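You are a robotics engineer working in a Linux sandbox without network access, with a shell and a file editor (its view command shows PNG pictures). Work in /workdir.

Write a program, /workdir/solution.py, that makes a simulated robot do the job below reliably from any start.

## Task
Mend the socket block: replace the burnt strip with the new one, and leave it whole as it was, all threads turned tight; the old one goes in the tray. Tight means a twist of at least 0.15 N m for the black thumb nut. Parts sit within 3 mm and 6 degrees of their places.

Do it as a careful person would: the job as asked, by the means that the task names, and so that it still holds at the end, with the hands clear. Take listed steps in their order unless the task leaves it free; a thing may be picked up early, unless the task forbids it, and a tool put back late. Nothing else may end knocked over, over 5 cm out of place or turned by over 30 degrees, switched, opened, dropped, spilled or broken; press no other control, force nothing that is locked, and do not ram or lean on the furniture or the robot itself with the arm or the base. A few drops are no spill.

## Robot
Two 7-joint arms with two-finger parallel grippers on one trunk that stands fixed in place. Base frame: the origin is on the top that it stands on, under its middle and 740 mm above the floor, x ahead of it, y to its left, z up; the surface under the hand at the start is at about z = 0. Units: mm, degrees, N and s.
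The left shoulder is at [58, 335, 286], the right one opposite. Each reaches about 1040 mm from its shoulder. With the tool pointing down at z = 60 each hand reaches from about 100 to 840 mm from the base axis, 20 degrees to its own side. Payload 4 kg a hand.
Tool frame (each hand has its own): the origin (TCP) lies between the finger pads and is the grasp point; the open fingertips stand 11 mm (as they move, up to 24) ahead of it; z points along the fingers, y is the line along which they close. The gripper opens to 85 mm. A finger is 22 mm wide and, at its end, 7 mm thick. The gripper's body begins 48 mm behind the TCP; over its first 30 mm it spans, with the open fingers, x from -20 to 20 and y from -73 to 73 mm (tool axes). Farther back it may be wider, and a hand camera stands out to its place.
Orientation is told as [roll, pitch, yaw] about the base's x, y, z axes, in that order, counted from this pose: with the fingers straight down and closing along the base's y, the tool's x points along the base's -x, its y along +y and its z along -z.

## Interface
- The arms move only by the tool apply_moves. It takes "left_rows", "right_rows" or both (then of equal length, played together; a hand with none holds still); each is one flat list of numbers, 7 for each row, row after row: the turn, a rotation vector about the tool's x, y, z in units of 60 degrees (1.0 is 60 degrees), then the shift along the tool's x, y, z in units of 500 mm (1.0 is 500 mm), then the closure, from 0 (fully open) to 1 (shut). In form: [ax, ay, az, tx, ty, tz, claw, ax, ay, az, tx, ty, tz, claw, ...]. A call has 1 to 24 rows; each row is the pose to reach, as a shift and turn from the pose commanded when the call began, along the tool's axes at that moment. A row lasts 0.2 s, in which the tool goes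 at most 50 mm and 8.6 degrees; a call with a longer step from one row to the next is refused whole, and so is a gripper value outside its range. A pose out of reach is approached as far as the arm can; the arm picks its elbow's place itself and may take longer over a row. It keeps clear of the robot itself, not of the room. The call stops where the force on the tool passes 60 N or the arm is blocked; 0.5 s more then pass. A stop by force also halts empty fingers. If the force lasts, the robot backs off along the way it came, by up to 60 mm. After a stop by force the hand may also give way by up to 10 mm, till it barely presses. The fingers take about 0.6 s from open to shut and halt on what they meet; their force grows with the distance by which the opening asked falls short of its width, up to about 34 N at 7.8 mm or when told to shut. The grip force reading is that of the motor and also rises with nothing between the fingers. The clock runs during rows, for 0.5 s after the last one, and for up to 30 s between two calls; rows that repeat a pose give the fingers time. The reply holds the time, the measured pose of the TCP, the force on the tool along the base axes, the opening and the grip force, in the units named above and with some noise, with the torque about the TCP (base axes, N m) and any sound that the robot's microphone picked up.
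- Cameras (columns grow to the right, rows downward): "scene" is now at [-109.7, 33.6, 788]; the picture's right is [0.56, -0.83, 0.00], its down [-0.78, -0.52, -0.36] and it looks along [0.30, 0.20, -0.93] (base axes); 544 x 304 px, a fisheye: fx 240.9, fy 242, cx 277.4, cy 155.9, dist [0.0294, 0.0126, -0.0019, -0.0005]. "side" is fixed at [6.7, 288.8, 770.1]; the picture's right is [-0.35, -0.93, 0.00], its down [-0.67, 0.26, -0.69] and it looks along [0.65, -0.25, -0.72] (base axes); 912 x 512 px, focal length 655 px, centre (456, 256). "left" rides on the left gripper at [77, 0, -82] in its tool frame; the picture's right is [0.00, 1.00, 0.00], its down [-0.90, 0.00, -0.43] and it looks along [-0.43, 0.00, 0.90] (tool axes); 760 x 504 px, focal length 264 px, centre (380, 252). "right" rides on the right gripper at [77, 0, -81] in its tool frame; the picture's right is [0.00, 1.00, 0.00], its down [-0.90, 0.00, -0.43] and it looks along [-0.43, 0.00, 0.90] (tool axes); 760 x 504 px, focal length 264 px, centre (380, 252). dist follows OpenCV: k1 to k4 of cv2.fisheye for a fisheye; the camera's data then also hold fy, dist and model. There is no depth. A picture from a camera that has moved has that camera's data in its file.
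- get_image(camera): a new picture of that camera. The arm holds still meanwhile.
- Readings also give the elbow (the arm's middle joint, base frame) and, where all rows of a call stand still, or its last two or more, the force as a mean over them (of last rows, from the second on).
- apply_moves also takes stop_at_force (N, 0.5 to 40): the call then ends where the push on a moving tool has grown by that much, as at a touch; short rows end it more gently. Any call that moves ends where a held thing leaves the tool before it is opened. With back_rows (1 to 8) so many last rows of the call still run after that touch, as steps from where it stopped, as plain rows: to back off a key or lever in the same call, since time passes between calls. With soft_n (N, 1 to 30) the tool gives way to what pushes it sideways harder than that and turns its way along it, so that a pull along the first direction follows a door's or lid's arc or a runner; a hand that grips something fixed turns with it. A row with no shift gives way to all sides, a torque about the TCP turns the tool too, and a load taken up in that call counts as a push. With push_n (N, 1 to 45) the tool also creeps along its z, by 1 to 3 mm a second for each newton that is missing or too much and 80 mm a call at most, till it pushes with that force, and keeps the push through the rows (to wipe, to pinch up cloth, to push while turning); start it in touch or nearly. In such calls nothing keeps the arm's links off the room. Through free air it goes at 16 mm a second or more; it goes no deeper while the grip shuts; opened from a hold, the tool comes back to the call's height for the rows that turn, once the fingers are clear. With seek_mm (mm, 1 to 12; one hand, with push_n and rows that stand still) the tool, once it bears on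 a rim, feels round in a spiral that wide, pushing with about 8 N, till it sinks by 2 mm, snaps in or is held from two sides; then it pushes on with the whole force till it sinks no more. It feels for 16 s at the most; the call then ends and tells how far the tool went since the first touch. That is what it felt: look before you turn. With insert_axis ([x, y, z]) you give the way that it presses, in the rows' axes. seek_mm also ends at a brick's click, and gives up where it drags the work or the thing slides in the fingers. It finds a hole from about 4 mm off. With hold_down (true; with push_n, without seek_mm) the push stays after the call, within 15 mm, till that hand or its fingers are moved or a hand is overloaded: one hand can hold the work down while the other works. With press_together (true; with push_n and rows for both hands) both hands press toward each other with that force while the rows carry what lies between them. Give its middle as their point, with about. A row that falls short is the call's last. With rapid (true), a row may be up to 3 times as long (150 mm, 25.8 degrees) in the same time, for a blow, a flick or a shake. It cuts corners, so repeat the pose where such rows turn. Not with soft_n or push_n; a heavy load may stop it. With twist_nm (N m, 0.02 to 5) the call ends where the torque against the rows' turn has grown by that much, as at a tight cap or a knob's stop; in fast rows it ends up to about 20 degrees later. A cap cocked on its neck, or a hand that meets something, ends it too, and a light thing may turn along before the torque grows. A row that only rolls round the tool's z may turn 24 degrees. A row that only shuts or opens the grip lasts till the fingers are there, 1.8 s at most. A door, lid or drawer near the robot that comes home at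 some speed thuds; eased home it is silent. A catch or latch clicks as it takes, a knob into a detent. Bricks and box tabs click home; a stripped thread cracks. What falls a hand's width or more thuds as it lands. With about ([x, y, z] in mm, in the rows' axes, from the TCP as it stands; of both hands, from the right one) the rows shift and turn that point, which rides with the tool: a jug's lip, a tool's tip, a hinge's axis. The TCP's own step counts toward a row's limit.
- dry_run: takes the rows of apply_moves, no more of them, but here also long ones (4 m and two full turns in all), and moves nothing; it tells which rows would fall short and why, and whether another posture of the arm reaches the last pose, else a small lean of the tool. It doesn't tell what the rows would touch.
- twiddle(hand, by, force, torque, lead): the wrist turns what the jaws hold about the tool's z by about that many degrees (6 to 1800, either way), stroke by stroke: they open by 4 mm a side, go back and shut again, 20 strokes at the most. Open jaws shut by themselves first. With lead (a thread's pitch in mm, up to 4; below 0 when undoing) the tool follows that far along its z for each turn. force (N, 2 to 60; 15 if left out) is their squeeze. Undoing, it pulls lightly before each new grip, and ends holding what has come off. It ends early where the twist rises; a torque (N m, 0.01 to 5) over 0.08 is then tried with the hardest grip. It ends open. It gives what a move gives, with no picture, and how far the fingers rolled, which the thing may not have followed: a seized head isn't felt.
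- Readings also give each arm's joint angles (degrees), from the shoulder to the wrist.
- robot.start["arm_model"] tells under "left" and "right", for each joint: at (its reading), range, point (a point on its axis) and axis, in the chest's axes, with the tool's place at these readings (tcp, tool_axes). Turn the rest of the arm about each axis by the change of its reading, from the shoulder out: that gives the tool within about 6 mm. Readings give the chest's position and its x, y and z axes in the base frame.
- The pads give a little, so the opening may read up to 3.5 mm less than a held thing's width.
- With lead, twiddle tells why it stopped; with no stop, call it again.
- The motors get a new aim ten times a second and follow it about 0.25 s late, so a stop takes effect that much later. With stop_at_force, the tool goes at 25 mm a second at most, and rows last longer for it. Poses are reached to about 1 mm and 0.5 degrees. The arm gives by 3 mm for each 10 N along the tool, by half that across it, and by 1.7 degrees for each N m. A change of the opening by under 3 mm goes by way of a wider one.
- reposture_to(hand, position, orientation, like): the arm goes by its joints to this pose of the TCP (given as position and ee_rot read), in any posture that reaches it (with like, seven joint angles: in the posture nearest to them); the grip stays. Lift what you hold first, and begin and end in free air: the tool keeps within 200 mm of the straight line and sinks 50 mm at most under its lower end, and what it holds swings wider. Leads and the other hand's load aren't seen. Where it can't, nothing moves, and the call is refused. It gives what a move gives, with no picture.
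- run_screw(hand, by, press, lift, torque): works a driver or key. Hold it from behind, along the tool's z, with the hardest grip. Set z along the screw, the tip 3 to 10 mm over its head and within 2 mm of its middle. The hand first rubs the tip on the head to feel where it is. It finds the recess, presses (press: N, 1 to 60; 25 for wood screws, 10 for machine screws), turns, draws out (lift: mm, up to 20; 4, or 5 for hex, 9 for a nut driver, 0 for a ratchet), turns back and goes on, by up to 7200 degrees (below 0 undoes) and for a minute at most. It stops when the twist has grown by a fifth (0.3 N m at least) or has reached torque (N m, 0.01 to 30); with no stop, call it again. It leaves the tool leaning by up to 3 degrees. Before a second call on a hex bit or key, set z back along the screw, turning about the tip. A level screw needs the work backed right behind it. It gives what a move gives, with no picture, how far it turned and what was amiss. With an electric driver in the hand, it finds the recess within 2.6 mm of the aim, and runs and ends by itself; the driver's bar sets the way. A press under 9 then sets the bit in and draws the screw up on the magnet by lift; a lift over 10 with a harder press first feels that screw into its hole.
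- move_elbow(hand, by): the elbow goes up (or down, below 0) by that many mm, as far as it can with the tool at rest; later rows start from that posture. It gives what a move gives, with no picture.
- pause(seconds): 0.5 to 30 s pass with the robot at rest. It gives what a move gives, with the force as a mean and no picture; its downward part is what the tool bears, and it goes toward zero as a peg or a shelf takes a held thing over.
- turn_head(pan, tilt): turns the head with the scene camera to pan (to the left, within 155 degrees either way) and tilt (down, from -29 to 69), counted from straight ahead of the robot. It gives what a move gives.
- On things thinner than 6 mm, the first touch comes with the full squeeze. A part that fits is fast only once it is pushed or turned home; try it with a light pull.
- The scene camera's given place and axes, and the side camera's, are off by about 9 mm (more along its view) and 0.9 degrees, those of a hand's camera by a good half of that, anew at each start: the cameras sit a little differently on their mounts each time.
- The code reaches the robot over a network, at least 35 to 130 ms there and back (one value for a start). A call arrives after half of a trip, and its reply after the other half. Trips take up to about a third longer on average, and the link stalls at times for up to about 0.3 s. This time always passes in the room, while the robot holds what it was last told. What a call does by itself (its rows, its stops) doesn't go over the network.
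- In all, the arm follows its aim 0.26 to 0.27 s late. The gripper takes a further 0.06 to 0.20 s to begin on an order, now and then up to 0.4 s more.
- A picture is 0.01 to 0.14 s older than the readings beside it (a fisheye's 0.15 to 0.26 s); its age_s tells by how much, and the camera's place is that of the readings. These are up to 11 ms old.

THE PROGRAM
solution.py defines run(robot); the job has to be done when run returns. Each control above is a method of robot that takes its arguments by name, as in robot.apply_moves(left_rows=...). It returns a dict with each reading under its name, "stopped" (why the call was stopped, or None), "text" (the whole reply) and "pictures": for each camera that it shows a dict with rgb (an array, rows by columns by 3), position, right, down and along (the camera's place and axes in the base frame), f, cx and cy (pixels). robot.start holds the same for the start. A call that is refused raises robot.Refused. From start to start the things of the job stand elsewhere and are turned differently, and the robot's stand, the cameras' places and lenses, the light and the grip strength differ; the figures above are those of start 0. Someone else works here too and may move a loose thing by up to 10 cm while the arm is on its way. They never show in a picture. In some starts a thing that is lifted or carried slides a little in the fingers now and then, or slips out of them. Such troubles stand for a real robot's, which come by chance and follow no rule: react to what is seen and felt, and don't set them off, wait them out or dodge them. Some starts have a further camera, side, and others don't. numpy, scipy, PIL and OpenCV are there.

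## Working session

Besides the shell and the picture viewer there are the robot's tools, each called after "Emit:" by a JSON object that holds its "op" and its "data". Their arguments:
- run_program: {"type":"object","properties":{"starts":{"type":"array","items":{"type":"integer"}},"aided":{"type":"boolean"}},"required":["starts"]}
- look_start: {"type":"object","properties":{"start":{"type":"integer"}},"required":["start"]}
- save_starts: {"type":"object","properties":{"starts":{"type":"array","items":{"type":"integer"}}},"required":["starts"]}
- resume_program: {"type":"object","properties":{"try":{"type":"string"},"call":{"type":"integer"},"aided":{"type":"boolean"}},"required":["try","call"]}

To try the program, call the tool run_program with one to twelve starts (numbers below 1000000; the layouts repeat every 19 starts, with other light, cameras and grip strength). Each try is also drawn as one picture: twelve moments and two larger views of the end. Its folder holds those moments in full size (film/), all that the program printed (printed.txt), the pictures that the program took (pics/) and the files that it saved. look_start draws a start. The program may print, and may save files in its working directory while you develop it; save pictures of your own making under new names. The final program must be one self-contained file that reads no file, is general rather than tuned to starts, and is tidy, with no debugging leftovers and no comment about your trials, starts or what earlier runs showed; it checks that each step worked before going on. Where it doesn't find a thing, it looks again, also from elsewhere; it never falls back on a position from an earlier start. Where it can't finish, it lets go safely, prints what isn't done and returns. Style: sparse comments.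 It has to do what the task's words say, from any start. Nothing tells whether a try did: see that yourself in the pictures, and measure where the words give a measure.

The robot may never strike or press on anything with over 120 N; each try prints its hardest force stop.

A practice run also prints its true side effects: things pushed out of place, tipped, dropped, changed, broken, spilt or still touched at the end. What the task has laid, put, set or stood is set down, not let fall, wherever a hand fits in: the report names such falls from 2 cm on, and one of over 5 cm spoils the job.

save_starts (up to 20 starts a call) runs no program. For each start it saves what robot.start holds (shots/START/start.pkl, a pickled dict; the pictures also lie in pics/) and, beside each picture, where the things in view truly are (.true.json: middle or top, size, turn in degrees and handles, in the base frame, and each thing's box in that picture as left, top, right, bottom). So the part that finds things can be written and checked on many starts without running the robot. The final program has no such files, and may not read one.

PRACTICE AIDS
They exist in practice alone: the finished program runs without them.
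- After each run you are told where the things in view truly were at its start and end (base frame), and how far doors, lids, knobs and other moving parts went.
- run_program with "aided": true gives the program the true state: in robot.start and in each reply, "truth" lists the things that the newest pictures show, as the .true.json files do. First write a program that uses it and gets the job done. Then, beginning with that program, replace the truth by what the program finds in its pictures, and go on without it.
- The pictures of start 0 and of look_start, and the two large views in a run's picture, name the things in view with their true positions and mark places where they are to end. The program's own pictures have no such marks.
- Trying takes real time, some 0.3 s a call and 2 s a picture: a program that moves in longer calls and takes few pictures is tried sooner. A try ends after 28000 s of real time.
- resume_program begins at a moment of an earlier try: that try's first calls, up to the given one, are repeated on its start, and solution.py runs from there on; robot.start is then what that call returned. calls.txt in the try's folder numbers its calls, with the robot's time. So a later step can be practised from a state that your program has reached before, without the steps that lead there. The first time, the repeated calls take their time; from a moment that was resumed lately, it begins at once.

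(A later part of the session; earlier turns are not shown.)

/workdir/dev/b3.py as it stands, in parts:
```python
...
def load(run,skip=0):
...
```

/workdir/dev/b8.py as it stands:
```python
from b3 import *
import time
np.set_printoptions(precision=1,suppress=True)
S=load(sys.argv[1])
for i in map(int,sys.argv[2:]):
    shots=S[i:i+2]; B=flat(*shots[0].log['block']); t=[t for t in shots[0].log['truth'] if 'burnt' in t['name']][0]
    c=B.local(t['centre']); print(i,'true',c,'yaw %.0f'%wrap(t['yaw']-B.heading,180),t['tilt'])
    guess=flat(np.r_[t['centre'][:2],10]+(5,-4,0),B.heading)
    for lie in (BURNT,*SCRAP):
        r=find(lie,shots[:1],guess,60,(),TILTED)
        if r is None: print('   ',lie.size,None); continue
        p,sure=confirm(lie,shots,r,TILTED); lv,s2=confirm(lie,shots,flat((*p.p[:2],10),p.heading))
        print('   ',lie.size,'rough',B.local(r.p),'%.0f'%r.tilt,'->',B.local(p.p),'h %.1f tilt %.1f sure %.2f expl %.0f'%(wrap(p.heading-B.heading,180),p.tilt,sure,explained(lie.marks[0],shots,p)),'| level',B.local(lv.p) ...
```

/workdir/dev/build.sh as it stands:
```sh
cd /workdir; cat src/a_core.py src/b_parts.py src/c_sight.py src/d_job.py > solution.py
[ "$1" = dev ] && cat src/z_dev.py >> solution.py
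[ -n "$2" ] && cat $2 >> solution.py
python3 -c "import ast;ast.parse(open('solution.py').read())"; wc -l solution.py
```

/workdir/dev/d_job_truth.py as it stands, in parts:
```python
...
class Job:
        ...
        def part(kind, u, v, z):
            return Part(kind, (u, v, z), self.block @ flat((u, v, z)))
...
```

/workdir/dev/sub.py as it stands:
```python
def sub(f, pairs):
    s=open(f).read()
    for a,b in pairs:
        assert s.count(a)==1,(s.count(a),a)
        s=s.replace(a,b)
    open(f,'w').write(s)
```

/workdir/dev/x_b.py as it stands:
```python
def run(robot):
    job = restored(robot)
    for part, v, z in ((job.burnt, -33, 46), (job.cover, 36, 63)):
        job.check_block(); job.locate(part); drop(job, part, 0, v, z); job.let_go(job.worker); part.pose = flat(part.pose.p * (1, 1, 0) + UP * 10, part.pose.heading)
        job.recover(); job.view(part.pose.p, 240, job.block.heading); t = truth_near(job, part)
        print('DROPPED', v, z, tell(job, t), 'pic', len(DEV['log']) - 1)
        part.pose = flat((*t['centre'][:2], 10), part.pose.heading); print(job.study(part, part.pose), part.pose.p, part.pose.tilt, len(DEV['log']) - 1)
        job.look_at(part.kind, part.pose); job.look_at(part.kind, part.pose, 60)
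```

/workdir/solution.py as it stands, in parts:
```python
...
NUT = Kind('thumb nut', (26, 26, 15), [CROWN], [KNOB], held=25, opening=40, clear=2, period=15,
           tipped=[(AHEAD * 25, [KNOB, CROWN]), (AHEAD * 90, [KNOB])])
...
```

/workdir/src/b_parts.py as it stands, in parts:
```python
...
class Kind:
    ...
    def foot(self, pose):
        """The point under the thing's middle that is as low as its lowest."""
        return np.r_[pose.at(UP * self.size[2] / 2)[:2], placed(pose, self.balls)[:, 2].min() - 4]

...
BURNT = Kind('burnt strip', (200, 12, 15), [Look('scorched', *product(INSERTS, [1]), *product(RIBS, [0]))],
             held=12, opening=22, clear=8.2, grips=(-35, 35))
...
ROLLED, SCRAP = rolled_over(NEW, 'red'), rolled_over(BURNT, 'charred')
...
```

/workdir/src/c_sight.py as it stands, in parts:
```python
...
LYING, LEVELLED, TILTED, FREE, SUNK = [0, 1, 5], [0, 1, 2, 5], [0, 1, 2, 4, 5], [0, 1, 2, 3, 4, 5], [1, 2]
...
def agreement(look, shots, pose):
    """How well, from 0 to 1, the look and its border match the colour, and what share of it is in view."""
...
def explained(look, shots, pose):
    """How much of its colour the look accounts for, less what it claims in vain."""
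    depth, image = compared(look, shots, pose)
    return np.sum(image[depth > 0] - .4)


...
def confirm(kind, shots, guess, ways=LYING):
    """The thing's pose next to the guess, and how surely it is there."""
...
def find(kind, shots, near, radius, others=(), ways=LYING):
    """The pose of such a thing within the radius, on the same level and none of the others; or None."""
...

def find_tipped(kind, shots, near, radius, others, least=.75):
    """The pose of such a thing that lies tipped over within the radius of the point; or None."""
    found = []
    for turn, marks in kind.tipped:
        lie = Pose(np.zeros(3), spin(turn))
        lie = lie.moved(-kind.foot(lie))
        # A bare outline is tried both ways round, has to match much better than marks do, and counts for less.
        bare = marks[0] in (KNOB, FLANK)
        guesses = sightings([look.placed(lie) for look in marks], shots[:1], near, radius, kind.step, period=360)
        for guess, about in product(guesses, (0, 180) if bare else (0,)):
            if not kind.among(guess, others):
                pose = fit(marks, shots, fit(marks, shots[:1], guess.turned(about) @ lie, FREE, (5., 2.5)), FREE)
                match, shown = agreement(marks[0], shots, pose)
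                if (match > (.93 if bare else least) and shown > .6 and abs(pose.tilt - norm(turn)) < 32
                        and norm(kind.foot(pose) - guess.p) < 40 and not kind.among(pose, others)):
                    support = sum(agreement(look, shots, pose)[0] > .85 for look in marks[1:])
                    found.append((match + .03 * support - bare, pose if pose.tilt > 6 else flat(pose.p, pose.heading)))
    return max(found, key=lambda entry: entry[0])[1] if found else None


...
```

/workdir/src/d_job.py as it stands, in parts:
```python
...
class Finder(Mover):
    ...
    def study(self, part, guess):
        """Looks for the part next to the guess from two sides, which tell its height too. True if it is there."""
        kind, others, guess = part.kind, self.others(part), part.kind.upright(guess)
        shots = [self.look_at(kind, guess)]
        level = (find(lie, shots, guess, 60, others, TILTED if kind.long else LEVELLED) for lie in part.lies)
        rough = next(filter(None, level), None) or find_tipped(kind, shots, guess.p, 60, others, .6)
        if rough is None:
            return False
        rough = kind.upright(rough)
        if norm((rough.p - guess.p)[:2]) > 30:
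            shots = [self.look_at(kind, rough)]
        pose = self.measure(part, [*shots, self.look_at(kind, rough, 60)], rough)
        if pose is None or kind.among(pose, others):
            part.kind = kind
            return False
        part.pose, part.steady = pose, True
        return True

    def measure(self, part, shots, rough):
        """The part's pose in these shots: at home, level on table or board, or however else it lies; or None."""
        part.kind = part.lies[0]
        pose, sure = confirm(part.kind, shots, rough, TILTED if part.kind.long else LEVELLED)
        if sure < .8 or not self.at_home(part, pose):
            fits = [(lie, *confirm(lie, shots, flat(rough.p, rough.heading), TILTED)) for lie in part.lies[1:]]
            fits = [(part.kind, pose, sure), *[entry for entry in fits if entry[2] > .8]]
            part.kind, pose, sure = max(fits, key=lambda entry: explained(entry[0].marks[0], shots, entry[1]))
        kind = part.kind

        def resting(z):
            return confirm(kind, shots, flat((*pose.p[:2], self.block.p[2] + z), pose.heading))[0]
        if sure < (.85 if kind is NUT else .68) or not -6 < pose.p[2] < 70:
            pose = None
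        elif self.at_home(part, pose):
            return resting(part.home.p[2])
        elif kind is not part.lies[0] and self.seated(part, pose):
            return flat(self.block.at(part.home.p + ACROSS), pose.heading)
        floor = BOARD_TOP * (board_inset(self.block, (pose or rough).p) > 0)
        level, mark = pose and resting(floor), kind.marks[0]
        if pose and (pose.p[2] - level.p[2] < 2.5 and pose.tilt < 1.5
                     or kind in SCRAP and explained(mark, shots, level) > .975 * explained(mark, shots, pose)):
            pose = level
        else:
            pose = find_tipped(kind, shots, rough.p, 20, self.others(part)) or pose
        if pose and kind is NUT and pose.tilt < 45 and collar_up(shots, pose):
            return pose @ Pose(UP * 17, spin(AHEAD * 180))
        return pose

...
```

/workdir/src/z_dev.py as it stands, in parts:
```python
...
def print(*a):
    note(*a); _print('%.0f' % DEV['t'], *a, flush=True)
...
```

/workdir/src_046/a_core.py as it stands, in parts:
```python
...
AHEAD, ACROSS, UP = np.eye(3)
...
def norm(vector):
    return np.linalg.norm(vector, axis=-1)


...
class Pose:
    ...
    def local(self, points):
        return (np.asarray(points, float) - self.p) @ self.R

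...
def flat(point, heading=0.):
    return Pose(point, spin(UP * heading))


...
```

```bash
cd /workdir; export OPENBLAS_NUM_THREADS=1; cat src/z_dev.py; cat > dev/b9.py <<'E'
from b3 import *
S=load('052_start156')
for i,s in enumerate(S):
    if 1355<s.log['t']<1400: print(i,round(s.log['t']),s.log['tag'],[ (t['name'],np.round(t['centre']),t.get('tilt')) for t in s.log['truth'] if 'burnt' in t['name'] or 'tray' in t['name']])
E
cd dev; python3 b9.py
```

```text
# DEV instrumentation
import pickle, sys, time, traceback
np.set_printoptions(precision=1, suppress=True, linewidth=220)
DEV = dict(t=0, log=[], trace=open('trace.txt', 'w'), truth=[], job=None)
NAMES = {'thumb nut': 'thumb nut', 'cover': 'block cover', 'outlet': 'white outlet', 'new strip': 'new strip', 'burnt strip': 'burnt strip', 'tray': 'tray'}
def note(*a):
    line = ' '.join(['%.0f' % DEV['t']] + [('%.2f' % v if isinstance(v, float) else str(v)) for v in a])
    DEV['trace'].write('## ' + line + '\n'); DEV['trace'].flush()
_print = print
def print(*a):
    note(*a); _print('%.0f' % DEV['t'], *a, flush=True)
def stack():
    names, fr = [], sys._getframe(2)
    while fr:
        if fr.f_code.co_name not in ('wrapped', 'play', 'go', 'attempt', 'run', 'shift', 'shoot', '<module>', 'ask', 'picture', 'push') and fr.f_globals is globals(): names.append(fr.f_code.co_name)
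        fr = fr.f_back
    return names
def true_of(kind, pose):
    c = [t for t in DEV['truth'] if NAMES.get(kind.name, '?') in t['name'] and 'centre' in t]
    if not c: return ''
    mid = pose.at(UP * kind.size[2] / 2); t = min(c, key=lambda t: norm(mid - t['centre']))
    return 'err %s yaw %.1f truetilt %s' % ((mid - t['centre']) @ flat((0, 0, 0), DEV['job'].block.heading).R, wrap(pose.heading - t['yaw'], kind.period), t.get('tilt'))
def hook(cls, name, after):
    inner = getattr(cls, name)
    def wrapped(self, *a, **k):
        r = inner(self, *a, **k); after(self, r, *a, **k); return r
    setattr(cls, name, wrapped)
class Spy:
    def __init__(self, robot): self._r, self.n = robot, 0
    def __getattr__(self, name):
        f = getattr(self._r, name)
        if name in ('start', 'Refused'): return f
        def wrapped(**k):
            r = f(**k); self.n += 1; job = DEV['job']; names = stack()
            if 'truth' in r and name == 'get_image': DEV['truth'] = r['truth']
            if name == 'get_image':
                DEV['log'].append(dict(tag=' '.join(names), cam=k['camera'], truth=[t for t in r.get('truth', []) if 'centre' in t], n=self.n,
                                       arms={a.side: (a.pose.p, a.pose.R, a.q, a.width) for a in job.rig.arms}, mounts={a.side: (m.p, m.R) for a, m in job.eyes.mounts.items()},
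                                       held=job.load and (job.load.kind.name, job.held.p, job.held.R), block=job.block and (job.block.p, job.block.heading)))
                pickle.dump(DEV['log'], open('log.pkl', 'wb'))
                DEV['trace'].write('%d picture %d %s\n' % (self.n, len(DEV['log']) - 1, names[:4])); return r
            if name == 'pause': DEV['t'] = r['t']; return r
            DEV['t'] = r['t']; DEV['last'] = r; side = k.get('hand') or ('right' if 'right_rows' in k else 'left' if 'left_rows' in k else job.worker.side)
            DEV['trace'].write('%d %.1f %s %s %s p%s w%.1f g%.0f f%s tq%s %s %s\n' % (self.n, r['t'], side[0], '<'.join(names[1:4]), {a: b for a, b in k.items() if 'rows' not in a and a not in ('hand', 'position', 'orientation', 'like', 'insert_axis')} or '', r[side + '_position'], r[side + '_gripper_width'], r[side + '_finger_force'], r.get(side + '_mean force', r[side + '_wrist_force']), r[side + '_wrist_torque'], r['stopped'] or '', r.get('heard') or ''))
            if job.load and 'truth' in r:
                DEV['truth'] = r['truth']; T = Pose(r[job.carrier.side + '_position'], Rotation.from_euler('xyz', r[job.carrier.side + '_ee_rot'], degrees=True).as_matrix() @ LEVEL)
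                DEV['trace'].write('   held %s %s\n' % (job.load.kind.name, true_of(job.load.kind, T @ job.held)))
            DEV['trace'].flush()
            if r.get('heard'): note('  heard', r['heard'], names[1:4])
            if 'seek_mm' in k: note('  seek', r['stopped'], r[side + '_position'], [l for l in r['text'].split('\n') if 'touch' in l or 'seek' in l])
            return r
        return wrapped
_init = Job.__init__
def init(self, robot): DEV['job'] = self; _init(self, robot if isinstance(robot, Spy) else Spy(robot))
Job.__init__ = init
_attempt = Job.attempt
def attempt(self, step, *a, **k):
    P = lambda p: p and (p.p.tolist(), p.R.tolist())
    DEV.setdefault('states', []).append(dict(n=self.rig.robot.n, block=P(self.block), leaflet=P(self.eyes.hidden.get('leaflet', [None, None])[1]), worker=self.worker.side, snaps=self.rig.snaps, holding=self.holding,
        mounts={a.side: P(m) for a, m in self.eyes.mounts.items()}, parts=[(P(p.pose), P(p.spot), p.steady) for p in self.parts],
        start={k: v for k, v in self.rig.robot.start.items() if k in ('arm_model', 'chest position', 'chest axes')}))
    pickle.dump(DEV['states'], open('states.pkl', 'wb'))
    note('====', getattr(step, '__name__', ''), a[0].kind.name if a else '', 'cpu %.0f' % time.process_time()); return _attempt(self, step, *a, **k)
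Job.attempt = attempt
def loc(job, p): return job.block.local(p.p), round(wrap(p.heading - job.block.heading), 1), 'tilt %.1f' % p.tilt
hook(Finder, 'locate', lambda s, r, part: note('  located', part.kind.name, *loc(s, part.pose), true_of(part.kind, part.pose)))
hook(Finder, 'study', lambda s, r, part, guess: note('  study', part.kind.name, r, *loc(s, part.pose if r else guess), true_of(part.kind, part.pose) if r else ''))
hook(Finder, 'move_block', lambda s, r, b: note('  block', b.p, b.heading))
hook(Eyes, 'calibrate', lambda s, r, arm, *a: note('  mount', s.mounts[arm].p, rotvec(s.mounts[arm].R)))
hook(Finder, 'look_round', lambda s, r: note('  leaflet', 'leaflet' in s.eyes.hidden and loc(s, s.eyes.hidden['leaflet'][1])))
hook(Job, 'lay_out', lambda s, r: note('  spots', *[s.block.local(p.spot.p).round() for p in s.parts if p.spot]))
hook(Job, 'plan_fetch', lambda s, r, *a: r and note('  fetch', r[0].side, r[1].p, facing(r[1]), 'lean', np.degrees(np.arccos(min(1, -r[1].R[2, 2]))), r[3], 'to', r[-1].p))
hook(Job, 'tighten', lambda s, r, *a: note('  twist', float(r), 'heading %.0f' % facing(s.worker.pose), s.worker.width))
hook(Handler, 'touch_down', lambda s, r, *a: note('  touch', float(r)))
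_lower = Handler.put_in
def lower(s, end, *a):
    try: return _lower(s, end, *a)
    finally: note('  seat', (s.worker.pose.p - end.p) @ s.block.R)
Handler.put_in = lower
hook(Arm, 'press', lambda s, r, *a, **k: note('  press', a, k, float(r), s.pose.p))
_confirm = confirm
def confirm(kind, shots, guess, ways=LYING):
    r = _confirm(kind, shots, guess, ways)
    DEV['trace'].write('   confirm %s %s ways%s moved %s sure %.2f\n' % (kind.name, stack()[:3], ways, r[0].p - guess.p, r[1])); return r
_check = Handler.check_hold
def check(s, arm):
    before = s.held
    try: return _check(s, arm)
    finally: note('  hold', s.load.kind.name, true_of(s.load.kind, arm.pose @ before), 'changed', s.held.p - before.p, rotvec(before.R.T @ s.held.R))
Handler.check_hold = check
_play = Arm.play
def play(s, way, **o):
    a0, p0 = s.aim.p, s.pose.p
    r = _play(s, way, **o)
    if not r and 'push_n' not in o: DEV['trace'].write('   aim %s %s\n' % (s.side, ' '.join('%.2f' % v for v in (*a0, *p0, *s.aim.p, *s.pose.p, len(way)))))
    return r
Arm.play = play
_way = Handler.lowest_way
def lowest(s, arm, q, start, end, load, *a):
    r = _way(s, arm, q, start, end, load, *a)
    if r and s.load and s.load.kind.long is None: note('  way', s.load.kind.name, *['(%d,%d,%d)' % (*s.block.local((p @ s.held).p)[:2].round(), round(placed(p, load)[:, 2].min() - 4)) for p in r])
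    return r
Handler.lowest_way = lowest
hook(Handler, 'plan_rescue', lambda s, r, part: r and note('  rescue', 'tilt %.0f' % part.pose.tilt, 'grip', s.block.local(r[0].p), 'head %.0f lean %.0f open %.0f' % (facing(r[0]) - s.block.heading, angle_about(r[0].R[:, 1], -UP, r[0].R[:, 2]), r[2]), 'end', s.block.local(r[3].p), 'head %.0f lean %.0f' % (facing(r[3]) - s.block.heading, angle_about(r[3].R[:, 1], -UP, r[3].R[:, 2])), 'left %.0f' % (r[3] @ r[0].inverse() @ part.pose).tilt, 'cpu %.0f' % time.process_time()))Traceback (most recent call last):
  File "/workdir/dev/b9.py", line 4, in <module>
    if 1355<s.log['t']<1400: print(i,round(s.log['t']),s.log['tag'],[ (t['name'],np.round(t['centre']),t.get('tilt')) for t in s.log['truth'] if 'burnt' in t['name'] or 'tray' in t['name']])
            ~~~~~^^^^^
KeyError: 't'
```

```bash
cd /workdir; export OPENBLAS_NUM_THREADS=1; cat > dev/b9.py <<'E'
from b3 import *
S=load('052_start156')
ims=[]
for i,s in enumerate(S):
    if 556<s.log['n']<570:
        print(i,s.log['n'],s.log['tag'],[ (t['name'],np.round(t['centre']),t.get('tilt')) for t in s.log['truth'] if 'burnt' in t['name'] or 'tray' in t['name']])
        ims.append(s.raw)
Image.fromarray(np.hstack(ims[:2])).save('/tmp/m.png')
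E
cd dev; python3 b9.py
```

```text
106 560 view look_at study locate discard_strip [('burnt strip', array([376., -81.,  20.]), 90), ('tray', array([376., -82.,  21.]), 0)]
107 563 view look_at study locate discard_strip [('burnt strip', array([376., -81.,  20.]), 90), ('tray', array([376., -82.,  21.]), 0)]
108 566 view look_at study locate discard_strip [('burnt strip', array([376., -81.,  20.]), 90), ('tray', array([376., -82.,  21.]), 0)]
109 569 view look_at locate discard_strip [('burnt strip', array([376., -81.,  20.]), 90), ('tray', array([376., -82.,  21.]), 0)]
```

View /tmp/m.png

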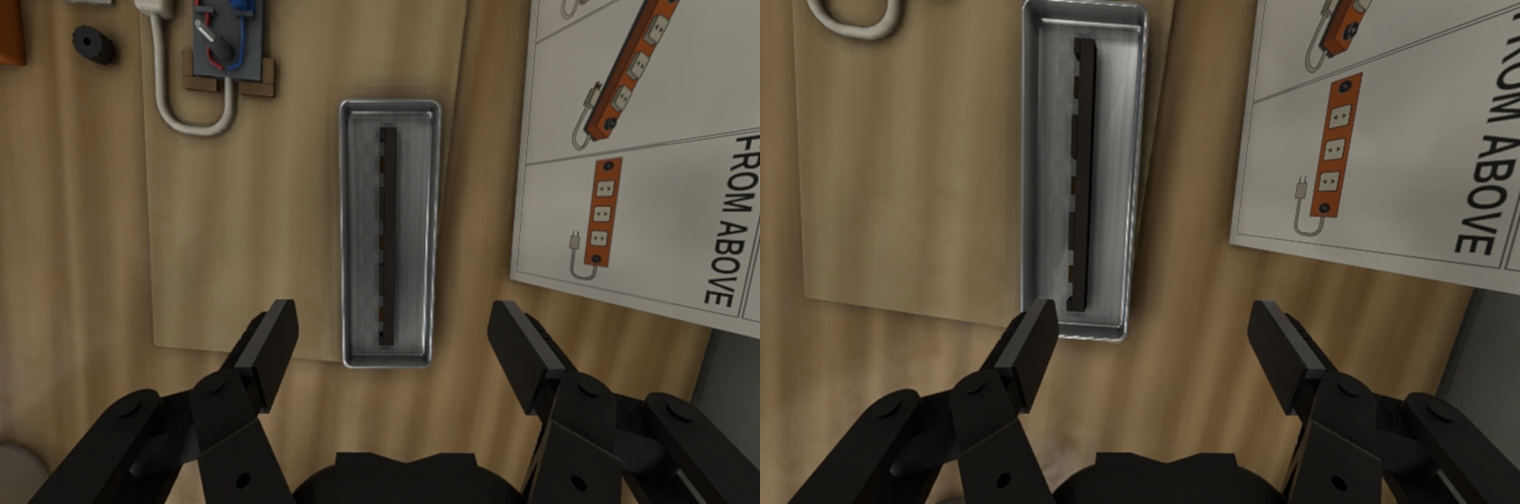

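```bash
cd /workdir/dev; export OPENBLAS_NUM_THREADS=1; python3 b8.py 052_start156 106 107; grep -n -A22 '^556 ' ../runs/052_start156/trace.txt | grep -v aim | cut -c1-200; cat x_b5.py
```

```text
106 true [-278.2 -150.2   19.8] yaw 5 90
    (200, 12, 15) rough [-260.2 -206.4  -16.4] 13 -> [-264.2 -202.9   -0.7] h 1.5 tilt 10.5 sure 0.77 expl 803 | level [-268.9 -200.8    9.8] 0.70 770
    (200, 15, 12) rough [-271.2 -152.8   13.1] 16 -> [-279.8 -153.6   12.3] h 4.9 tilt 1.9 sure 0.87 expl 3413 | level [-278.4 -153.     9.8] 0.86 3341
    (200, 15, 12) rough [-279.2 -150.4   12.4] 0 -> [-279.2 -150.3   12.9] h 5.0 tilt 0.2 sure 0.97 expl 4304 | level [-278.8 -149.8    9.8] 0.96 4168
    (200, 12, 15) rough [-278.1 -151.8    8.3] 3 -> [-279.7 -151.8    9.8] h 5.0 tilt 1.5 sure 0.92 expl 3864 | level [-278.9 -151.7    9.8] 0.92 3856
107 true [-278.2 -150.2   19.8] yaw 5 90
    (200, 12, 15) rough [-309.5 -203.3   58.2] 44 -> [-308.3 -204.    54. ] h 3.4 tilt 48.3 sure 0.57 expl 62 | level [-301.5 -203.4    9.8] 0.71 641
    (200, 15, 12) rough [-278.1 -153.    11.7] 0 -> [-278.7 -153.5   12.4] h 5.4 tilt 0.2 sure 0.86 expl 4111 | level [-277.3 -153.     9.8] 0.86 4063
    (200, 15, 12) rough [-278.8 -150.1   12.5] 0 -> [-278.9 -150.2   12.9] h 5.0 tilt 0.0 sure 0.97 expl 5227 | level [-278.1 -150.     9.8] 0.96 5033
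    (200, 12, 15) rough [-279.6 -151.4    9. ] 2 -> [-279.2 -151.7    9.8] h 5.2 tilt 0.6 sure 0.92 expl 4716 | level [-278.8 -151.7    9.8] 0.92 4715
1246:556 1364.3 l back_off<let_go<set_down  p[339.7, -85.7, 87.6] w32.1 g0 f[0.0, 0.4, 0.4] tq[-0.01, -0.03, 0.01]  
1248-557 1365.7 l grip<view<look_at  p[339.6, -85.7, 87.3] w85.3 g0 f[-0.12, 0.02, 0.12] tq[-0.01, 0.0, 0.0]  
1250-558 1366.9 l travel<view<look_at  p[356.1, -83.1, 163.6] w85.3 g0 f[0.2, 0.5, -1.2] tq[-0.01, -0.01, 0.0]  
1252-560 picture 106 ['view', 'look_at', 'study', 'locate']
1253-   confirm burnt strip ['find', '<genexpr>', 'study'] ways[0, 1, 2, 4, 5] moved [-76.7  -2.7 -49.7] sure 0.34
1254-   confirm burnt strip ['find', '<genexpr>', 'study'] ways[0, 1, 2, 4, 5] moved [ -3.1 -11.8 -43.4] sure 0.82
1255-   confirm burnt strip ['find', '<genexpr>', 'study'] ways[0, 1, 2, 4, 5] moved [  3.9 -10.3 -40.8] sure 0.84
1256-   confirm burnt strip ['find', '<genexpr>', 'study'] ways[0, 1, 2, 4, 5] moved [-66.1 -12.3 -33.4] sure 0.82
1257-   confirm burnt strip ['find', '<genexpr>', 'study'] ways[0, 1, 2, 4, 5] moved [-71.6  -6.1 -50. ] sure 0.36
1258-561 1373.1 l travel<view<look_at  p[317.0, -143.4, 128.2] w85.3 g0 f[0.1, -0.7, 0.7] tq[0.03, 0.03, 0.02]  
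1260-563 picture 107 ['view', 'look_at', 'study', 'locate']
1261-564 1375.5 l travel<view<look_at  p[306.2, -83.5, 128.2] w85.3 g0 f[-0.7, 0.3, 0.4] tq[0.0, -0.03, 0.01]  
1263-566 picture 108 ['view', 'look_at', 'study', 'locate']
1264-   confirm burnt strip ['measure', 'study', 'locate'] ways[0, 1, 2, 4, 5] moved [54.3 11.6 33.4] sure 0.74
1265-   confirm burnt strip ['measure', 'study', 'locate'] ways[0, 1, 2, 4, 5] moved [-87.7 -16.4 -50. ] sure 0.00
1266-   confirm burnt strip ['measure', 'study', 'locate'] ways[0, 1, 2, 4, 5] moved [-88.7  -9.3 -50. ] sure 0.01
1267-   confirm burnt strip ['measure', 'study', 'locate'] ways[0, 1, 2, 4, 5] moved [-92.9 -20.1 -50. ] sure 0.00
1268-   confirm burnt strip ['resting', 'measure', 'study'] ways[0, 1, 5] moved [-5.2 -1.   0. ] sure 0.71
def run(robot):
    job = restored(robot); part = job.burnt
    for u, v, z, turn in DROPS:
        try:
            job.check_block(); job.locate(part); drop(job, part, u, v, z, turn); job.let_go(job.worker); part.pose = flat(part.pose.p * (1, 1, 0) + UP * 10, part.pose.heading)
        except Setback as e:
            print('cannot drop', e); job.recover(); continue
        job.recover(); job.view(part.pose.p, 240, job.block.heading)
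        print('DROPPED', u, v, z, tell(job, truth_near(job, part)), 'pic', len(DEV['log']) - 1)
        try: job.attempt(job.discard_strip, tries=7)
        except Stuck: print('   STUCK', tell(job, truth_near(job, part))); return
        print('   done', tell(job, truth_near(job, part)))
DROPS = [(0, 2, 46, 2), (-30, -26, 46, 0), (-60, 30, 60, 3), (-100, -8, 62, 0), (-283, -99, 36, 0), (-200, -45, 36, 0), (-283, 14, 36, 0), (-25, 36, 46, 0), (0, -14, 46, 0)]
```

```bash
cd /workdir/dev; export OPENBLAS_NUM_THREADS=1; ls ../runs/*/log.pkl | wc -l; cat > b10.py <<'E'
from b3 import *
import os
np.set_printoptions(precision=1,suppress=True)
def one(run):
    out=[]
    try:
        L=pickle.load(open(f'/workdir/runs/{run}/log.pkl','rb'))
        idx=[i for i in range(len(L)-1) if 'study' in L[i]['tag'] and 'discard' in L[i]['tag'] and 'study' in L[i+1]['tag'] and L[i+1]['n']-L[i]['n']<6 and any('burnt' in t['name'] and t.get('tilt',0)<10 for t in L[i]['truth'])]
        if not idx: return out
        S=load(run)
    except Exception as e: return out
    for i in idx[:2]:
        shots=S[i:i+2]; B=flat(*shots[0].log['block']); t=[t for t in shots[0].log['truth'] if 'burnt' in t['name']][0]
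        g=flat(np.array(t['centre'])-UP*7.5,t['yaw'])
        r=[confirm(lie,shots,g,TILTED) for lie in (BURNT,*SCRAP)]
        out.append('%s %d %s '%(run,i,B.local(t['centre']).round())+' | '.join('%.2f %4.0f d%.0f'%(s,explained(l.marks[0],shots,p),norm(l.foot(p)-g.p)) for l,(p,s) in zip((BURNT,*SCRAP),r)))
    return out
from multiprocessing import Pool
runs=sorted(os.path.basename(os.path.dirname(f)) for f in glob.glob('/workdir/runs/*/log.pkl'))
for o in Pool(4).imap(one,runs[-70:]):
    for l in o: print(l)
E
nproc; time python3 b10.py 2>&1 | tail -50
```

```text
73
2
014_start41 41 [ 1. 14. 27.] 0.91 1050 d1 | 0.68  563 d7 | 0.65  486 d9 | 0.70  665 d7
014_start41 45 [-282. -139.   23.] 0.95  857 d2 | 0.65  384 d4 | 0.65  361 d7 | 0.70  571 d7
014_start53 42 [-283. -139.   22.] 0.95  983 d1 | 0.67  652 d2 | 0.66  556 d7 | 0.73  951 d5
014_start56 35 [-282. -137.   22.] 0.96  969 d2 | 0.67  675 d7 | 0.70  798 d2 | 0.75 1078 d5
016_start58 31 [-282. -140.   22.] 0.96 1083 d0 | 0.65  426 d3 | 0.64  393 d8 | 0.69  644 d6
016_start61 38 [-282. -140.   24.] 0.96  977 d3 | 0.68  643 d5 | 0.67  585 d10 | 0.74  947 d7
016_start63 38 [ -91. -119.   22.] 0.96 1083 d1 | 0.66  498 d3 | 0.66  542 d6 | 0.72  822 d3
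016_start65 31 [-284. -137.   21.] 0.97  965 d1 | 0.66  428 d7 | 0.65  430 d11 | 0.71  686 d6
016_start70 31 [-283. -140.   23.] 0.96 1050 d2 | 0.67  526 d4 | 0.66  518 d5 | 0.72  810 d6
016_start73 36 [-283. -138.   22.] 0.96 1032 d1 | 0.65  435 d3 | 0.66  509 d3 | 0.71  716 d6
019_start24 31 [-283. -139.   21.] 0.95 1056 d0 | 0.68  668 d2 | 0.66  604 d2 | 0.73  961 d3
019_start26 36 [-284. -140.   21.] 0.95  944 d1 | 0.68  538 d3 | 0.67  529 d4 | 0.72  766 d6
019_start28 52 [-287. -131.   20.] 0.95  915 d2 | 0.63  190 d9 | 0.63  279 d5 | 0.68  426 d7
019_start29 31 [-284. -138.   22.] 0.95 1036 d1 | 0.64  336 d3 | 0.63  281 d12 | 0.68  534 d7
019_start31 35 [-284. -138.   23.] 0.96 1134 d4 | 0.67  597 d13 | 0.66  572 d7 | 0.72  910 d8
019_start33 28 [-284. -140.   23.] 0.96 1036 d2 | 0.67  538 d3 | 0.66  497 d7 | 0.72  784 d5
019_start36 28 [-282. -140.   22.] 0.96 1103 d1 | 0.67  601 d7 | 0.66  581 d4 | 0.73  954 d4
020_start28 31 [-282. -140.   22.] 0.95  942 d1 | 0.63  275 d11 | 0.64  297 d10 | 0.68  468 d7
027_start76 31 [-281. -137.   22.] 0.96 1009 d2 | 0.65  409 d2 | 0.64  338 d8 | 0.70  609 d5
027_start78 28 [-283. -139.   22.] 0.95 1026 d1 | 0.65  526 d2 | 0.66  540 d4 | 0.71  839 d3
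027_start79 32 [-283. -138.   21.] 0.95 1005 d1 | 0.64  337 d9 | 0.65  368 d4 | 0.69  573 d6
027_start80 31 [-285. -138.   22.] 0.96 1083 d1 | 0.67  608 d2 | 0.66  568 d8 | 0.73  913 d5
027_start82 34 [ -90. -119.   22.] 0.97 1055 d2 | 0.66  538 d2 | 0.66  494 d9 | 0.71  789 d4
027_start84 31 [-282. -140.   21.] 0.95 1045 d0 | 0.67  611 d3 | 0.66  585 d2 | 0.72  861 d4
027_start89 31 [-282. -138.   22.] 0.96 1073 d1 | 0.67  633 d2 | 0.66  565 d9 | 0.72  882 d6
027_start91 31 [-284. -139.   21.] 0.96 1110 d1 | 0.64  397 d8 | 0.65  456 d5 | 0.70  698 d5
027_start92 31 [-282. -136.   22.] 0.96 1025 d1 | 0.67  573 d6 | 0.66  531 d5 | 0.72  798 d7
027_start93 28 [-282. -140.   23.] 0.97 1117 d1 | 0.66  506 d10 | 0.66  537 d10 | 0.72  855 d7
027_start94 28 [-285. -139.   22.] 0.95 1046 d1 | 0.65  387 d2 | 0.66  475 d2 | 0.70  638 d5
028_start100 34 [-2. 14. 28.] 0.91 1054 d1 | 0.69  699 d7 | 0.68  633 d16 | 0.70  741 d9
028_start100 37 [-284. -140.   22.] 0.96 1115 d1 | 0.65  458 d4 | 0.65  463 d5 | 0.69  672 d8
028_start102 31 [-283. -139.   22.] 0.96 1078 d1 | 0.64  407 d5 | 0.64  390 d3 | 0.69  599 d5
028_start104 31 [-283. -138.   22.] 0.96  971 d1 | 0.68  602 d2 | 0.67  563 d4 | 0.73  837 d5
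028_start105 31 [-282. -140.   22.] 0.95  999 d1 | 0.60   69 d12 | 0.61   97 d4 | 0.65  250 d8
028_start107 31 [-283. -138.   22.] 0.96 1110 d1 | 0.69  798 d2 | 0.67  695 d7 | 0.74 1040 d4
028_start109 28 [-282. -139.   21.] 0.96 1035 d1 | 0.66  481 d3 | 0.66  485 d2 | 0.71  714 d3
028_start117 32 [-282. -140.   22.] 0.96 1068 d0 | 0.68  630 d2 | 0.66  584 d4 | 0.73  906 d3
028_start125 28 [-284. -137.   22.] 0.96 1065 d1 | 0.65  449 d9 | 0.66  511 d3 | 0.72  766 d5
028_start78 28 [-282. -138.   21.] 0.96 1100 d1 | 0.64  451 d2 | 0.64  452 d6 | 0.70  764 d1
028_start87 32 [-282. -138.   22.] 0.95 1059 d1 | 0.62  160 d7 | 0.62  197 d4 | 0.65  323 d7
028_start96 31 [-283. -137.   21.] 0.96 1009 d1 | 0.67  546 d3 | 0.67  590 d7 | 0.73  872 d6
047_start156 31 [-283. -137.   22.] 0.97 1078 d1 | 0.67  608 d3 | 0.67  579 d9 | 0.73  933 d5
052_start156 33 [-61.  40.  21.] 0.88 1150 d1 | 0.59  110 d17 | 0.58  115 d84 | 0.62  214 d11
052_start156 36 [-281. -140.   22.] 0.96 1021 d1 | 0.68  630 d6 | 0.67  610 d7 | 0.74  963 d5
real	2m10.776s
user	3m57.149s
sys	0m15.539s
```

```bash
cd /workdir/dev; export OPENBLAS_NUM_THREADS=1; cat > b11.py <<'E'
import pickle,sys,numpy as np
L=pickle.load(open(f'/workdir/runs/{sys.argv[1]}/log.pkl','rb')); last={}
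for i,l in enumerate(L):
    for t in l['truth']:
        if 'burnt' in t['name']: continue
        c=np.r_[t['centre'],t.get('yaw',0)]; k=t['name']
        old=[o for o in last.setdefault(k,[]) if np.abs(o[1]-c).max()<1.5]
        if old: old[0][0]=l['n']
        else:
            print(i,l['n'],k,c.round(1),'prev',[(o[0],o[1].round(1).tolist()) for o in last[k][-1:]]); last[k].append([l['n'],c])
E
python3 b11.py 052_start156 | cut -c1-160
```

```text
0 6 blue contact strip [ 655.   54.   26. -180.] prev []
0 6 new strip [695. -41.  18. -30.] prev []
0 6 orange block cover [ 655.  291.   12. -180.] prev []
0 6 white outlet [727. 200.   9. 180.] prev []
0 6 white outlet [657. 201.   9. 180.] prev [(6, [727.0, 200.0, 9.0, 180.0])]
0 6 white outlet [ 586.  200.    9. -180.] prev [(6, [657.0, 201.0, 9.0, 180.0])]
0 6 black thumb nut [ 783.  190.    8. -126.] prev []
0 6 grey socket block base [ 630.   90.   32. -180.] prev []
0 6 plywood repair board [ 655.   10.    8. -180.] prev []
0 6 tray [ 372.  -69.   21. -180.] prev []
0 6 socket block leaflet [ 567. -285.  133. -175.] prev []
1 9 black thumb nut [524. 190.   8. -82.] prev [(9, [783.0, 190.0, 8.0, -126.0])]
15 92 new strip [694. -54.  18. -21.] prev [(79, [695.0, -41.0, 18.0, -30.0])]
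15 92 tray [ 373.  -72.   21. -179.] prev [(79, [372.0, -69.0, 21.0, -180.0])]
71 388 tray [ 374.  -76.   21. -177.] prev [(375, [373.0, -72.0, 21.0, -179.0])]
84 462 tray [ 375.  -78.   21. -177.] prev [(438, [374.0, -76.0, 21.0, -177.0])]
98 516 tray [ 376.  -82.   21. -175.] prev [(503, [375.0, -78.0, 21.0, -177.0])]
113 592 tray [ 376.  -85.   21. -174.] prev [(579, [376.0, -82.0, 21.0, -175.0])]
```

```bash
cd /workdir; grep -v -E 'aim|held|confirm' runs/052_start156/trace.txt | awk '/^79 /,/^93 /' | cut -c1-190;  echo; grep -v -E 'aim|held|confirm' runs/052_start156/trace.txt | awk '/^375 /,/^389 /' | cut -c1-190; grep -n -A14 'def drop' dev/x_slip.py dev/x_state.py dev/x_b.py 2>/dev/null | head -40; cat dev/mk.sh
```

```text
79 picture 14 ['reach_for', 'take', 'drop']
80 705.2 l descend<reach_for<take {'stop_at_force': 8} p[332.7, -66.5, 39.0] w31.4 g0 f[-0.2, 0.2, -0.4] tq[0.0, 0.02, 0.02]  
81 706.2 l grip<close_on<take  p[332.8, -66.5, 40.1] w15.2 g32 f[0.32, 0.21, 1.47] tq[-0.03, -0.01, 0.01]  
82 707.6 l drop  p[331.8, -65.6, 94.5] w15.2 g31 f[-0.3, 0.4, -0.3] tq[0.01, 0.07, -0.01]  
83 710.6 l drop  p[586.3, 43.9, 96.8] w14.5 g30 f[0.7, 0.3, 0.3] tq[0.05, 0.04, 0.01]  
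84 712.2 l drop {'stop_at_force': 3} p[584.4, 43.3, 75.9] w14.5 g30 f[0.3, -0.4, -0.7] tq[0.0, 0.04, -0.04]  
85 713.6 l drop  p[584.1, 43.3, 76.3] w22.9 g0 f[-0.12, 0.13, -0.07] tq[0.03, -0.04, 0.01]  
86 714.5 l grip<let_go  p[584.1, 43.3, 76.3] w32.7 g0 f[0.25, -0.33, -0.22] tq[-0.01, 0.0, 0.0]  
87 715.7 l back_off<let_go  p[582.5, 42.8, 122.3] w32.7 g0 f[-0.2, 0.3, 0.6] tq[-0.01, -0.03, 0.01]  
88 716.5 r travel<rest<recover  p[389.5, -288.4, 482.1] w20.1 g0 f[0.4, -0.4, 0.6] tq[0.0, 0.02, -0.01]  
89 717.9 l grip<view  p[582.5, 43.1, 122.9] w85.3 g0 f[0.01, -0.03, 0.02] tq[-0.01, 0.02, 0.02]  
90 719.1 l travel<view  p[643.3, 43.1, 148.8] w85.3 g0 f[2.3, -0.4, -0.4] tq[-0.01, -0.03, 0.0]  
92 picture 15 ['view']
## 720 DROPPED -30 -26 46 at [-29. -47.  16.] yaw 180 tilt 90 pic 15
## 720 ==== discard_strip  cpu 19
93 722.6 l travel<view<look_at  p[350.6, -71.7, 168.0] w85.3 g0 f[-0.7, -0.5, 0.5] tq[0.01, -0.05, 0.02]  

375 picture 70 ['reach_for', 'take', 'drop']
376 1107.0 l descend<reach_for<take {'stop_at_force': 8} p[335.0, -71.7, 39.0] w32.0 g0 f[0.3, 0.2, -0.1] tq[-0.02, -0.01, -0.02]  
377 1108.2 l grip<close_on<take  p[335.4, -71.8, 39.9] w14.9 g31 f[0.27, 0.6, 1.78] tq[0.01, 0.0, 0.0]  
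378 1109.5 l drop  p[336.1, -71.9, 95.1] w14.9 g31 f[-0.2, 0.3, -0.5] tq[0.0, 0.07, 0.0]  
379 1111.5 l drop  p[415.6, 26.2, 95.4] w14.9 g31 f[-0.2, -0.4, -0.7] tq[-0.03, -0.05, 0.03]  
380 1113.3 l drop {'stop_at_force': 3} p[414.8, 24.0, 65.7] w14.9 g32 f[0.0, -0.3, 0.1] tq[-0.01, 0.01, 0.02]  
381 1114.9 l drop  p[414.8, 23.8, 65.7] w22.7 g0 f[-0.14, -0.13, -0.35] tq[0.02, -0.01, 0.02]  
382 1115.9 l grip<let_go  p[414.8, 23.8, 65.7] w32.8 g0 f[0.05, -0.15, 0.22] tq[-0.03, -0.01, -0.02]  
383 1117.1 l back_off<let_go  p[414.7, 23.6, 111.4] w32.8 g0 f[-0.8, -1.0, 0.5] tq[0.02, 0.0, 0.01]  
384 1117.9 r travel<rest<recover  p[389.5, -288.4, 481.9] w20.1 g0 f[0.6, -0.1, 0.8] tq[0.01, 0.01, 0.0]  
385 1119.3 l grip<view  p[414.6, 24.0, 111.9] w85.2 g0 f[-0.06, -0.16, -0.03] tq[-0.02, 0.0, -0.04]  
386 1120.3 l travel<view  p[474.0, 24.5, 147.3] w85.2 g0 f[-0.1, -1.0, -0.1] tq[0.02, -0.01, 0.0]  
388 picture 71 ['view']
## 1121 DROPPED -200 -45 36 at [-199.  -47.   16.] yaw 178 tilt 90 pic 71
## 1121 ==== discard_strip  cpu 103
389 1123.2 l travel<view<look_at  p[352.4, -69.5, 168.0] w85.2 g0 f[0.2, -0.1, 0.5] tq[-0.04, -0.01, -0.03]  
dev/x_state.py:21:def drop(job, part, u, v, z, turn=0):
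dev/x_state.py-22-    """Takes the part and lets it fall from that place (bottom height z)."""
dev/x_state.py-23-    arm = job.worker; target = job.block @ flat((u, v, z), turn)
dev/x_state.py-24-    job.take(part, target); end = job.tool_for(part.kind, job.held, target)
dev/x_state.py-25-    top = max(end.p[2], arm.pose.p[2] + 66 - part.pose.p[2])
dev/x_state.py-26-    arm.go(arm.corrected(Pose((*arm.pose.p[:2], top), arm.pose.R)), 15); arm.go(Pose((*end.p[:2], top), end.R), 25); arm.go(arm.corrected(end), 5, stop_at_force=3)
dev/x_state.py-27-    arm.opening = part.kind.held + 8; arm.play([arm.aim] * 3)
# mk.sh RUN STATE_INDEX script.py
cd /workdir; python3 -c "
import pickle;S=pickle.load(open('runs/$1/states.pkl','rb'))[$2];open('/tmp/x.py','w').write('STATE = '+repr(S)+'\n'+open('dev/x_state.py').read()+open('$3').read());print('call',S['n'])"; bash dev/build.sh dev /tmp/x.py
```

```bash
cd /workdir; export OPENBLAS_NUM_THREADS=1; cat > /tmp/e.py <<'E'
import sys; sys.path.insert(0,'/workdir/dev')
from sub import sub
sub('/workdir/src/d_job.py',[
("""        level = (find(lie, shots, guess, 60, others, TILTED if kind.long else LEVELLED) for lie in part.lies)
        rough = next(filter(None, level), None) or find_tipped(kind, shots, guess.p, 60, others, .6)
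""","""        rough = find_lying(part.lies, shots, guess, 60, others) or find_tipped(kind, shots, guess.p, 60, others, .6)
"""),
("if sure < (.85 if kind is NUT else .68) or","if sure < {NUT: .85, BURNT: .8}.get(kind, .68) or"),
])
sub('/workdir/src/c_sight.py',[
("def find_tipped(",'''def find_lying(lies, shots, near, radius, others):
    """The pose of a thing within the radius, by the one of its lies that matches best; or None."""
    best, pose = 0, None
    for lie in lies:
        found = find(lie, shots, near, radius, others, TILTED if lie.long else LEVELLED) if best < .9 else None
        match = agreement(lie.marks[0], shots, found)[0] if found else 0
        if match > best:
            best, pose = match, found
    return pose


def find_tipped('''),
])
E
python3 /tmp/e.py; bash dev/build.sh; awk 'length>120' solution.py; python3 -m pyflakes solution.py 2>/dev/null | head; cat dev/allfake.sh; time bash dev/allfake.sh
```

```text
1950 solution.py
cd /workdir
(python3 dev/fake.py 0 1 2 3 4 5 6 7 8 9 > /tmp/f1.txt 2>&1 & python3 dev/fake.py 10 11 12 13 14 15 16 17 18 > /tmp/f2.txt 2>&1; wait); cat /tmp/f1.txt /tmp/f2.txt | sed -E 's/np.float64//g; s/([0-9]\.[0-9])[0-9]+/\1/g; s/  */ /g' | cut -c1-150 | uniq | grep -v "^ fetch" | paste -sd" " | sed "s/ \([0-9]* -----\)/\n\1/g" | sed "s/The socket block is mended and the burnt strip is in the tray./ok/"
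0 ----- Stopped: 'FakeShot' object has no attribute 'fisheye'. Not done: find the tray and the new strip; bring the new strip within reach; take off the far t sim 29 s, swings 0, pics 8, calls 12, cpu 0
1 ----- Stopped: 'FakeShot' object has no attribute 'fisheye'. Not done: find the tray and the new strip; bring the new strip within reach; take off the far t sim 35 s, swings 2, pics 8, calls 16, cpu 1
2 ----- Stopped: 'FakeShot' object has no attribute 'fisheye'. Not done: find the tray and the new strip; bring the new strip within reach; take off the far t sim 29 s, swings 0, pics 8, calls 11, cpu 0
3 ----- Stopped: 'FakeShot' object has no attribute 'fisheye'. Not done: find the tray and the new strip; bring the new strip within reach; take off the far t sim 38 s, swings 2, pics 8, calls 16, cpu 1
4 ----- Stopped: 'FakeShot' object has no attribute 'fisheye'. Not done: find the tray and the new strip; bring the new strip within reach; take off the far t sim 38 s, swings 3, pics 8, calls 17, cpu 1
5 ----- Stopped: 'FakeShot' object has no attribute 'fisheye'. Not done: find the tray and the new strip; bring the new strip within reach; take off the far t sim 29 s, swings 0, pics 8, calls 12, cpu 0
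6 ----- Stopped: 'FakeShot' object has no attribute 'fisheye'. Not done: find the tray and the new strip; bring the new strip within reach; take off the far t sim 29 s, swings 0, pics 8, calls 12, cpu 0
7 ----- Stopped: 'FakeShot' object has no attribute 'fisheye'. Not done: find the tray and the new strip; bring the new strip within reach; take off the far t sim 38 s, swings 2, pics 8, calls 16, cpu 1
8 ----- Stopped: 'FakeShot' object has no attribute 'fisheye'. Not done: find the tray and the new strip; bring the new strip within reach; take off the far t sim 35 s, swings 2, pics 8, calls 16, cpu 1
9 ----- Stopped: 'FakeShot' object has no attribute 'fisheye'. Not done: find the tray and the new strip; bring the new strip within reach; take off the far t sim 29 s, swings 0, pics 8, calls 12, cpu 0
10 ----- Stopped: 'FakeShot' object has no attribute 'fisheye'. Not done: find the tray and the new strip; bring the new strip within reach; take off the far t sim 32 s, swings 1, pics 8, calls 14, cpu 0
11 ----- Stopped: 'FakeShot' object has no attribute 'fisheye'. Not done: find the tray and the new strip; bring the new strip within reach; take off the far t sim 42 s, swings 4, pics 8, calls 19, cpu 1
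12 ----- Stopped: 'FakeShot' object has no attribute 'fisheye'. Not done: find the tray and the new strip; bring the new strip within reach; take off the far t sim 29 s, swings 0, pics 8, calls 12, cpu 0
13 ----- Stopped: 'FakeShot' object has no attribute 'fisheye'. Not done: find the tray and the new strip; bring the new strip within reach; take off the far t sim 35 s, swings 2, pics 8, calls 16, cpu 1
14 ----- Stopped: 'FakeShot' object has no attribute 'fisheye'. Not done: find the tray and the new strip; bring the new strip within reach; take off the far t sim 35 s, swings 2, pics 8, calls 16, cpu 1
15 ----- Stopped: 'FakeShot' object has no attribute 'fisheye'. Not done: find the tray and the new strip; bring the new strip within reach; take off the far t sim 29 s, swings 0, pics 8, calls 12, cpu 0
16 ----- Stopped: 'FakeShot' object has no attribute 'fisheye'. Not done: find the tray and the new strip; bring the new strip within reach; take off the far t sim 29 s, swings 0, pics 8, calls 12, cpu 0
17 ----- Stopped: 'FakeShot' object has no attribute 'fisheye'. Not done: find the tray and the new strip; bring the new strip within reach; take off the far t sim 28 s, swings 0, pics 8, calls 11, cpu 0
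18 ----- Stopped: 'FakeShot' object has no attribute 'fisheye'. Not done: find the tray and the new strip; bring the new strip within reach; take off the far t sim 29 s, swings 0, pics 8, calls 11, cpu 0
real	0m5.535s
user	0m9.654s
sys	0m0.382s
```

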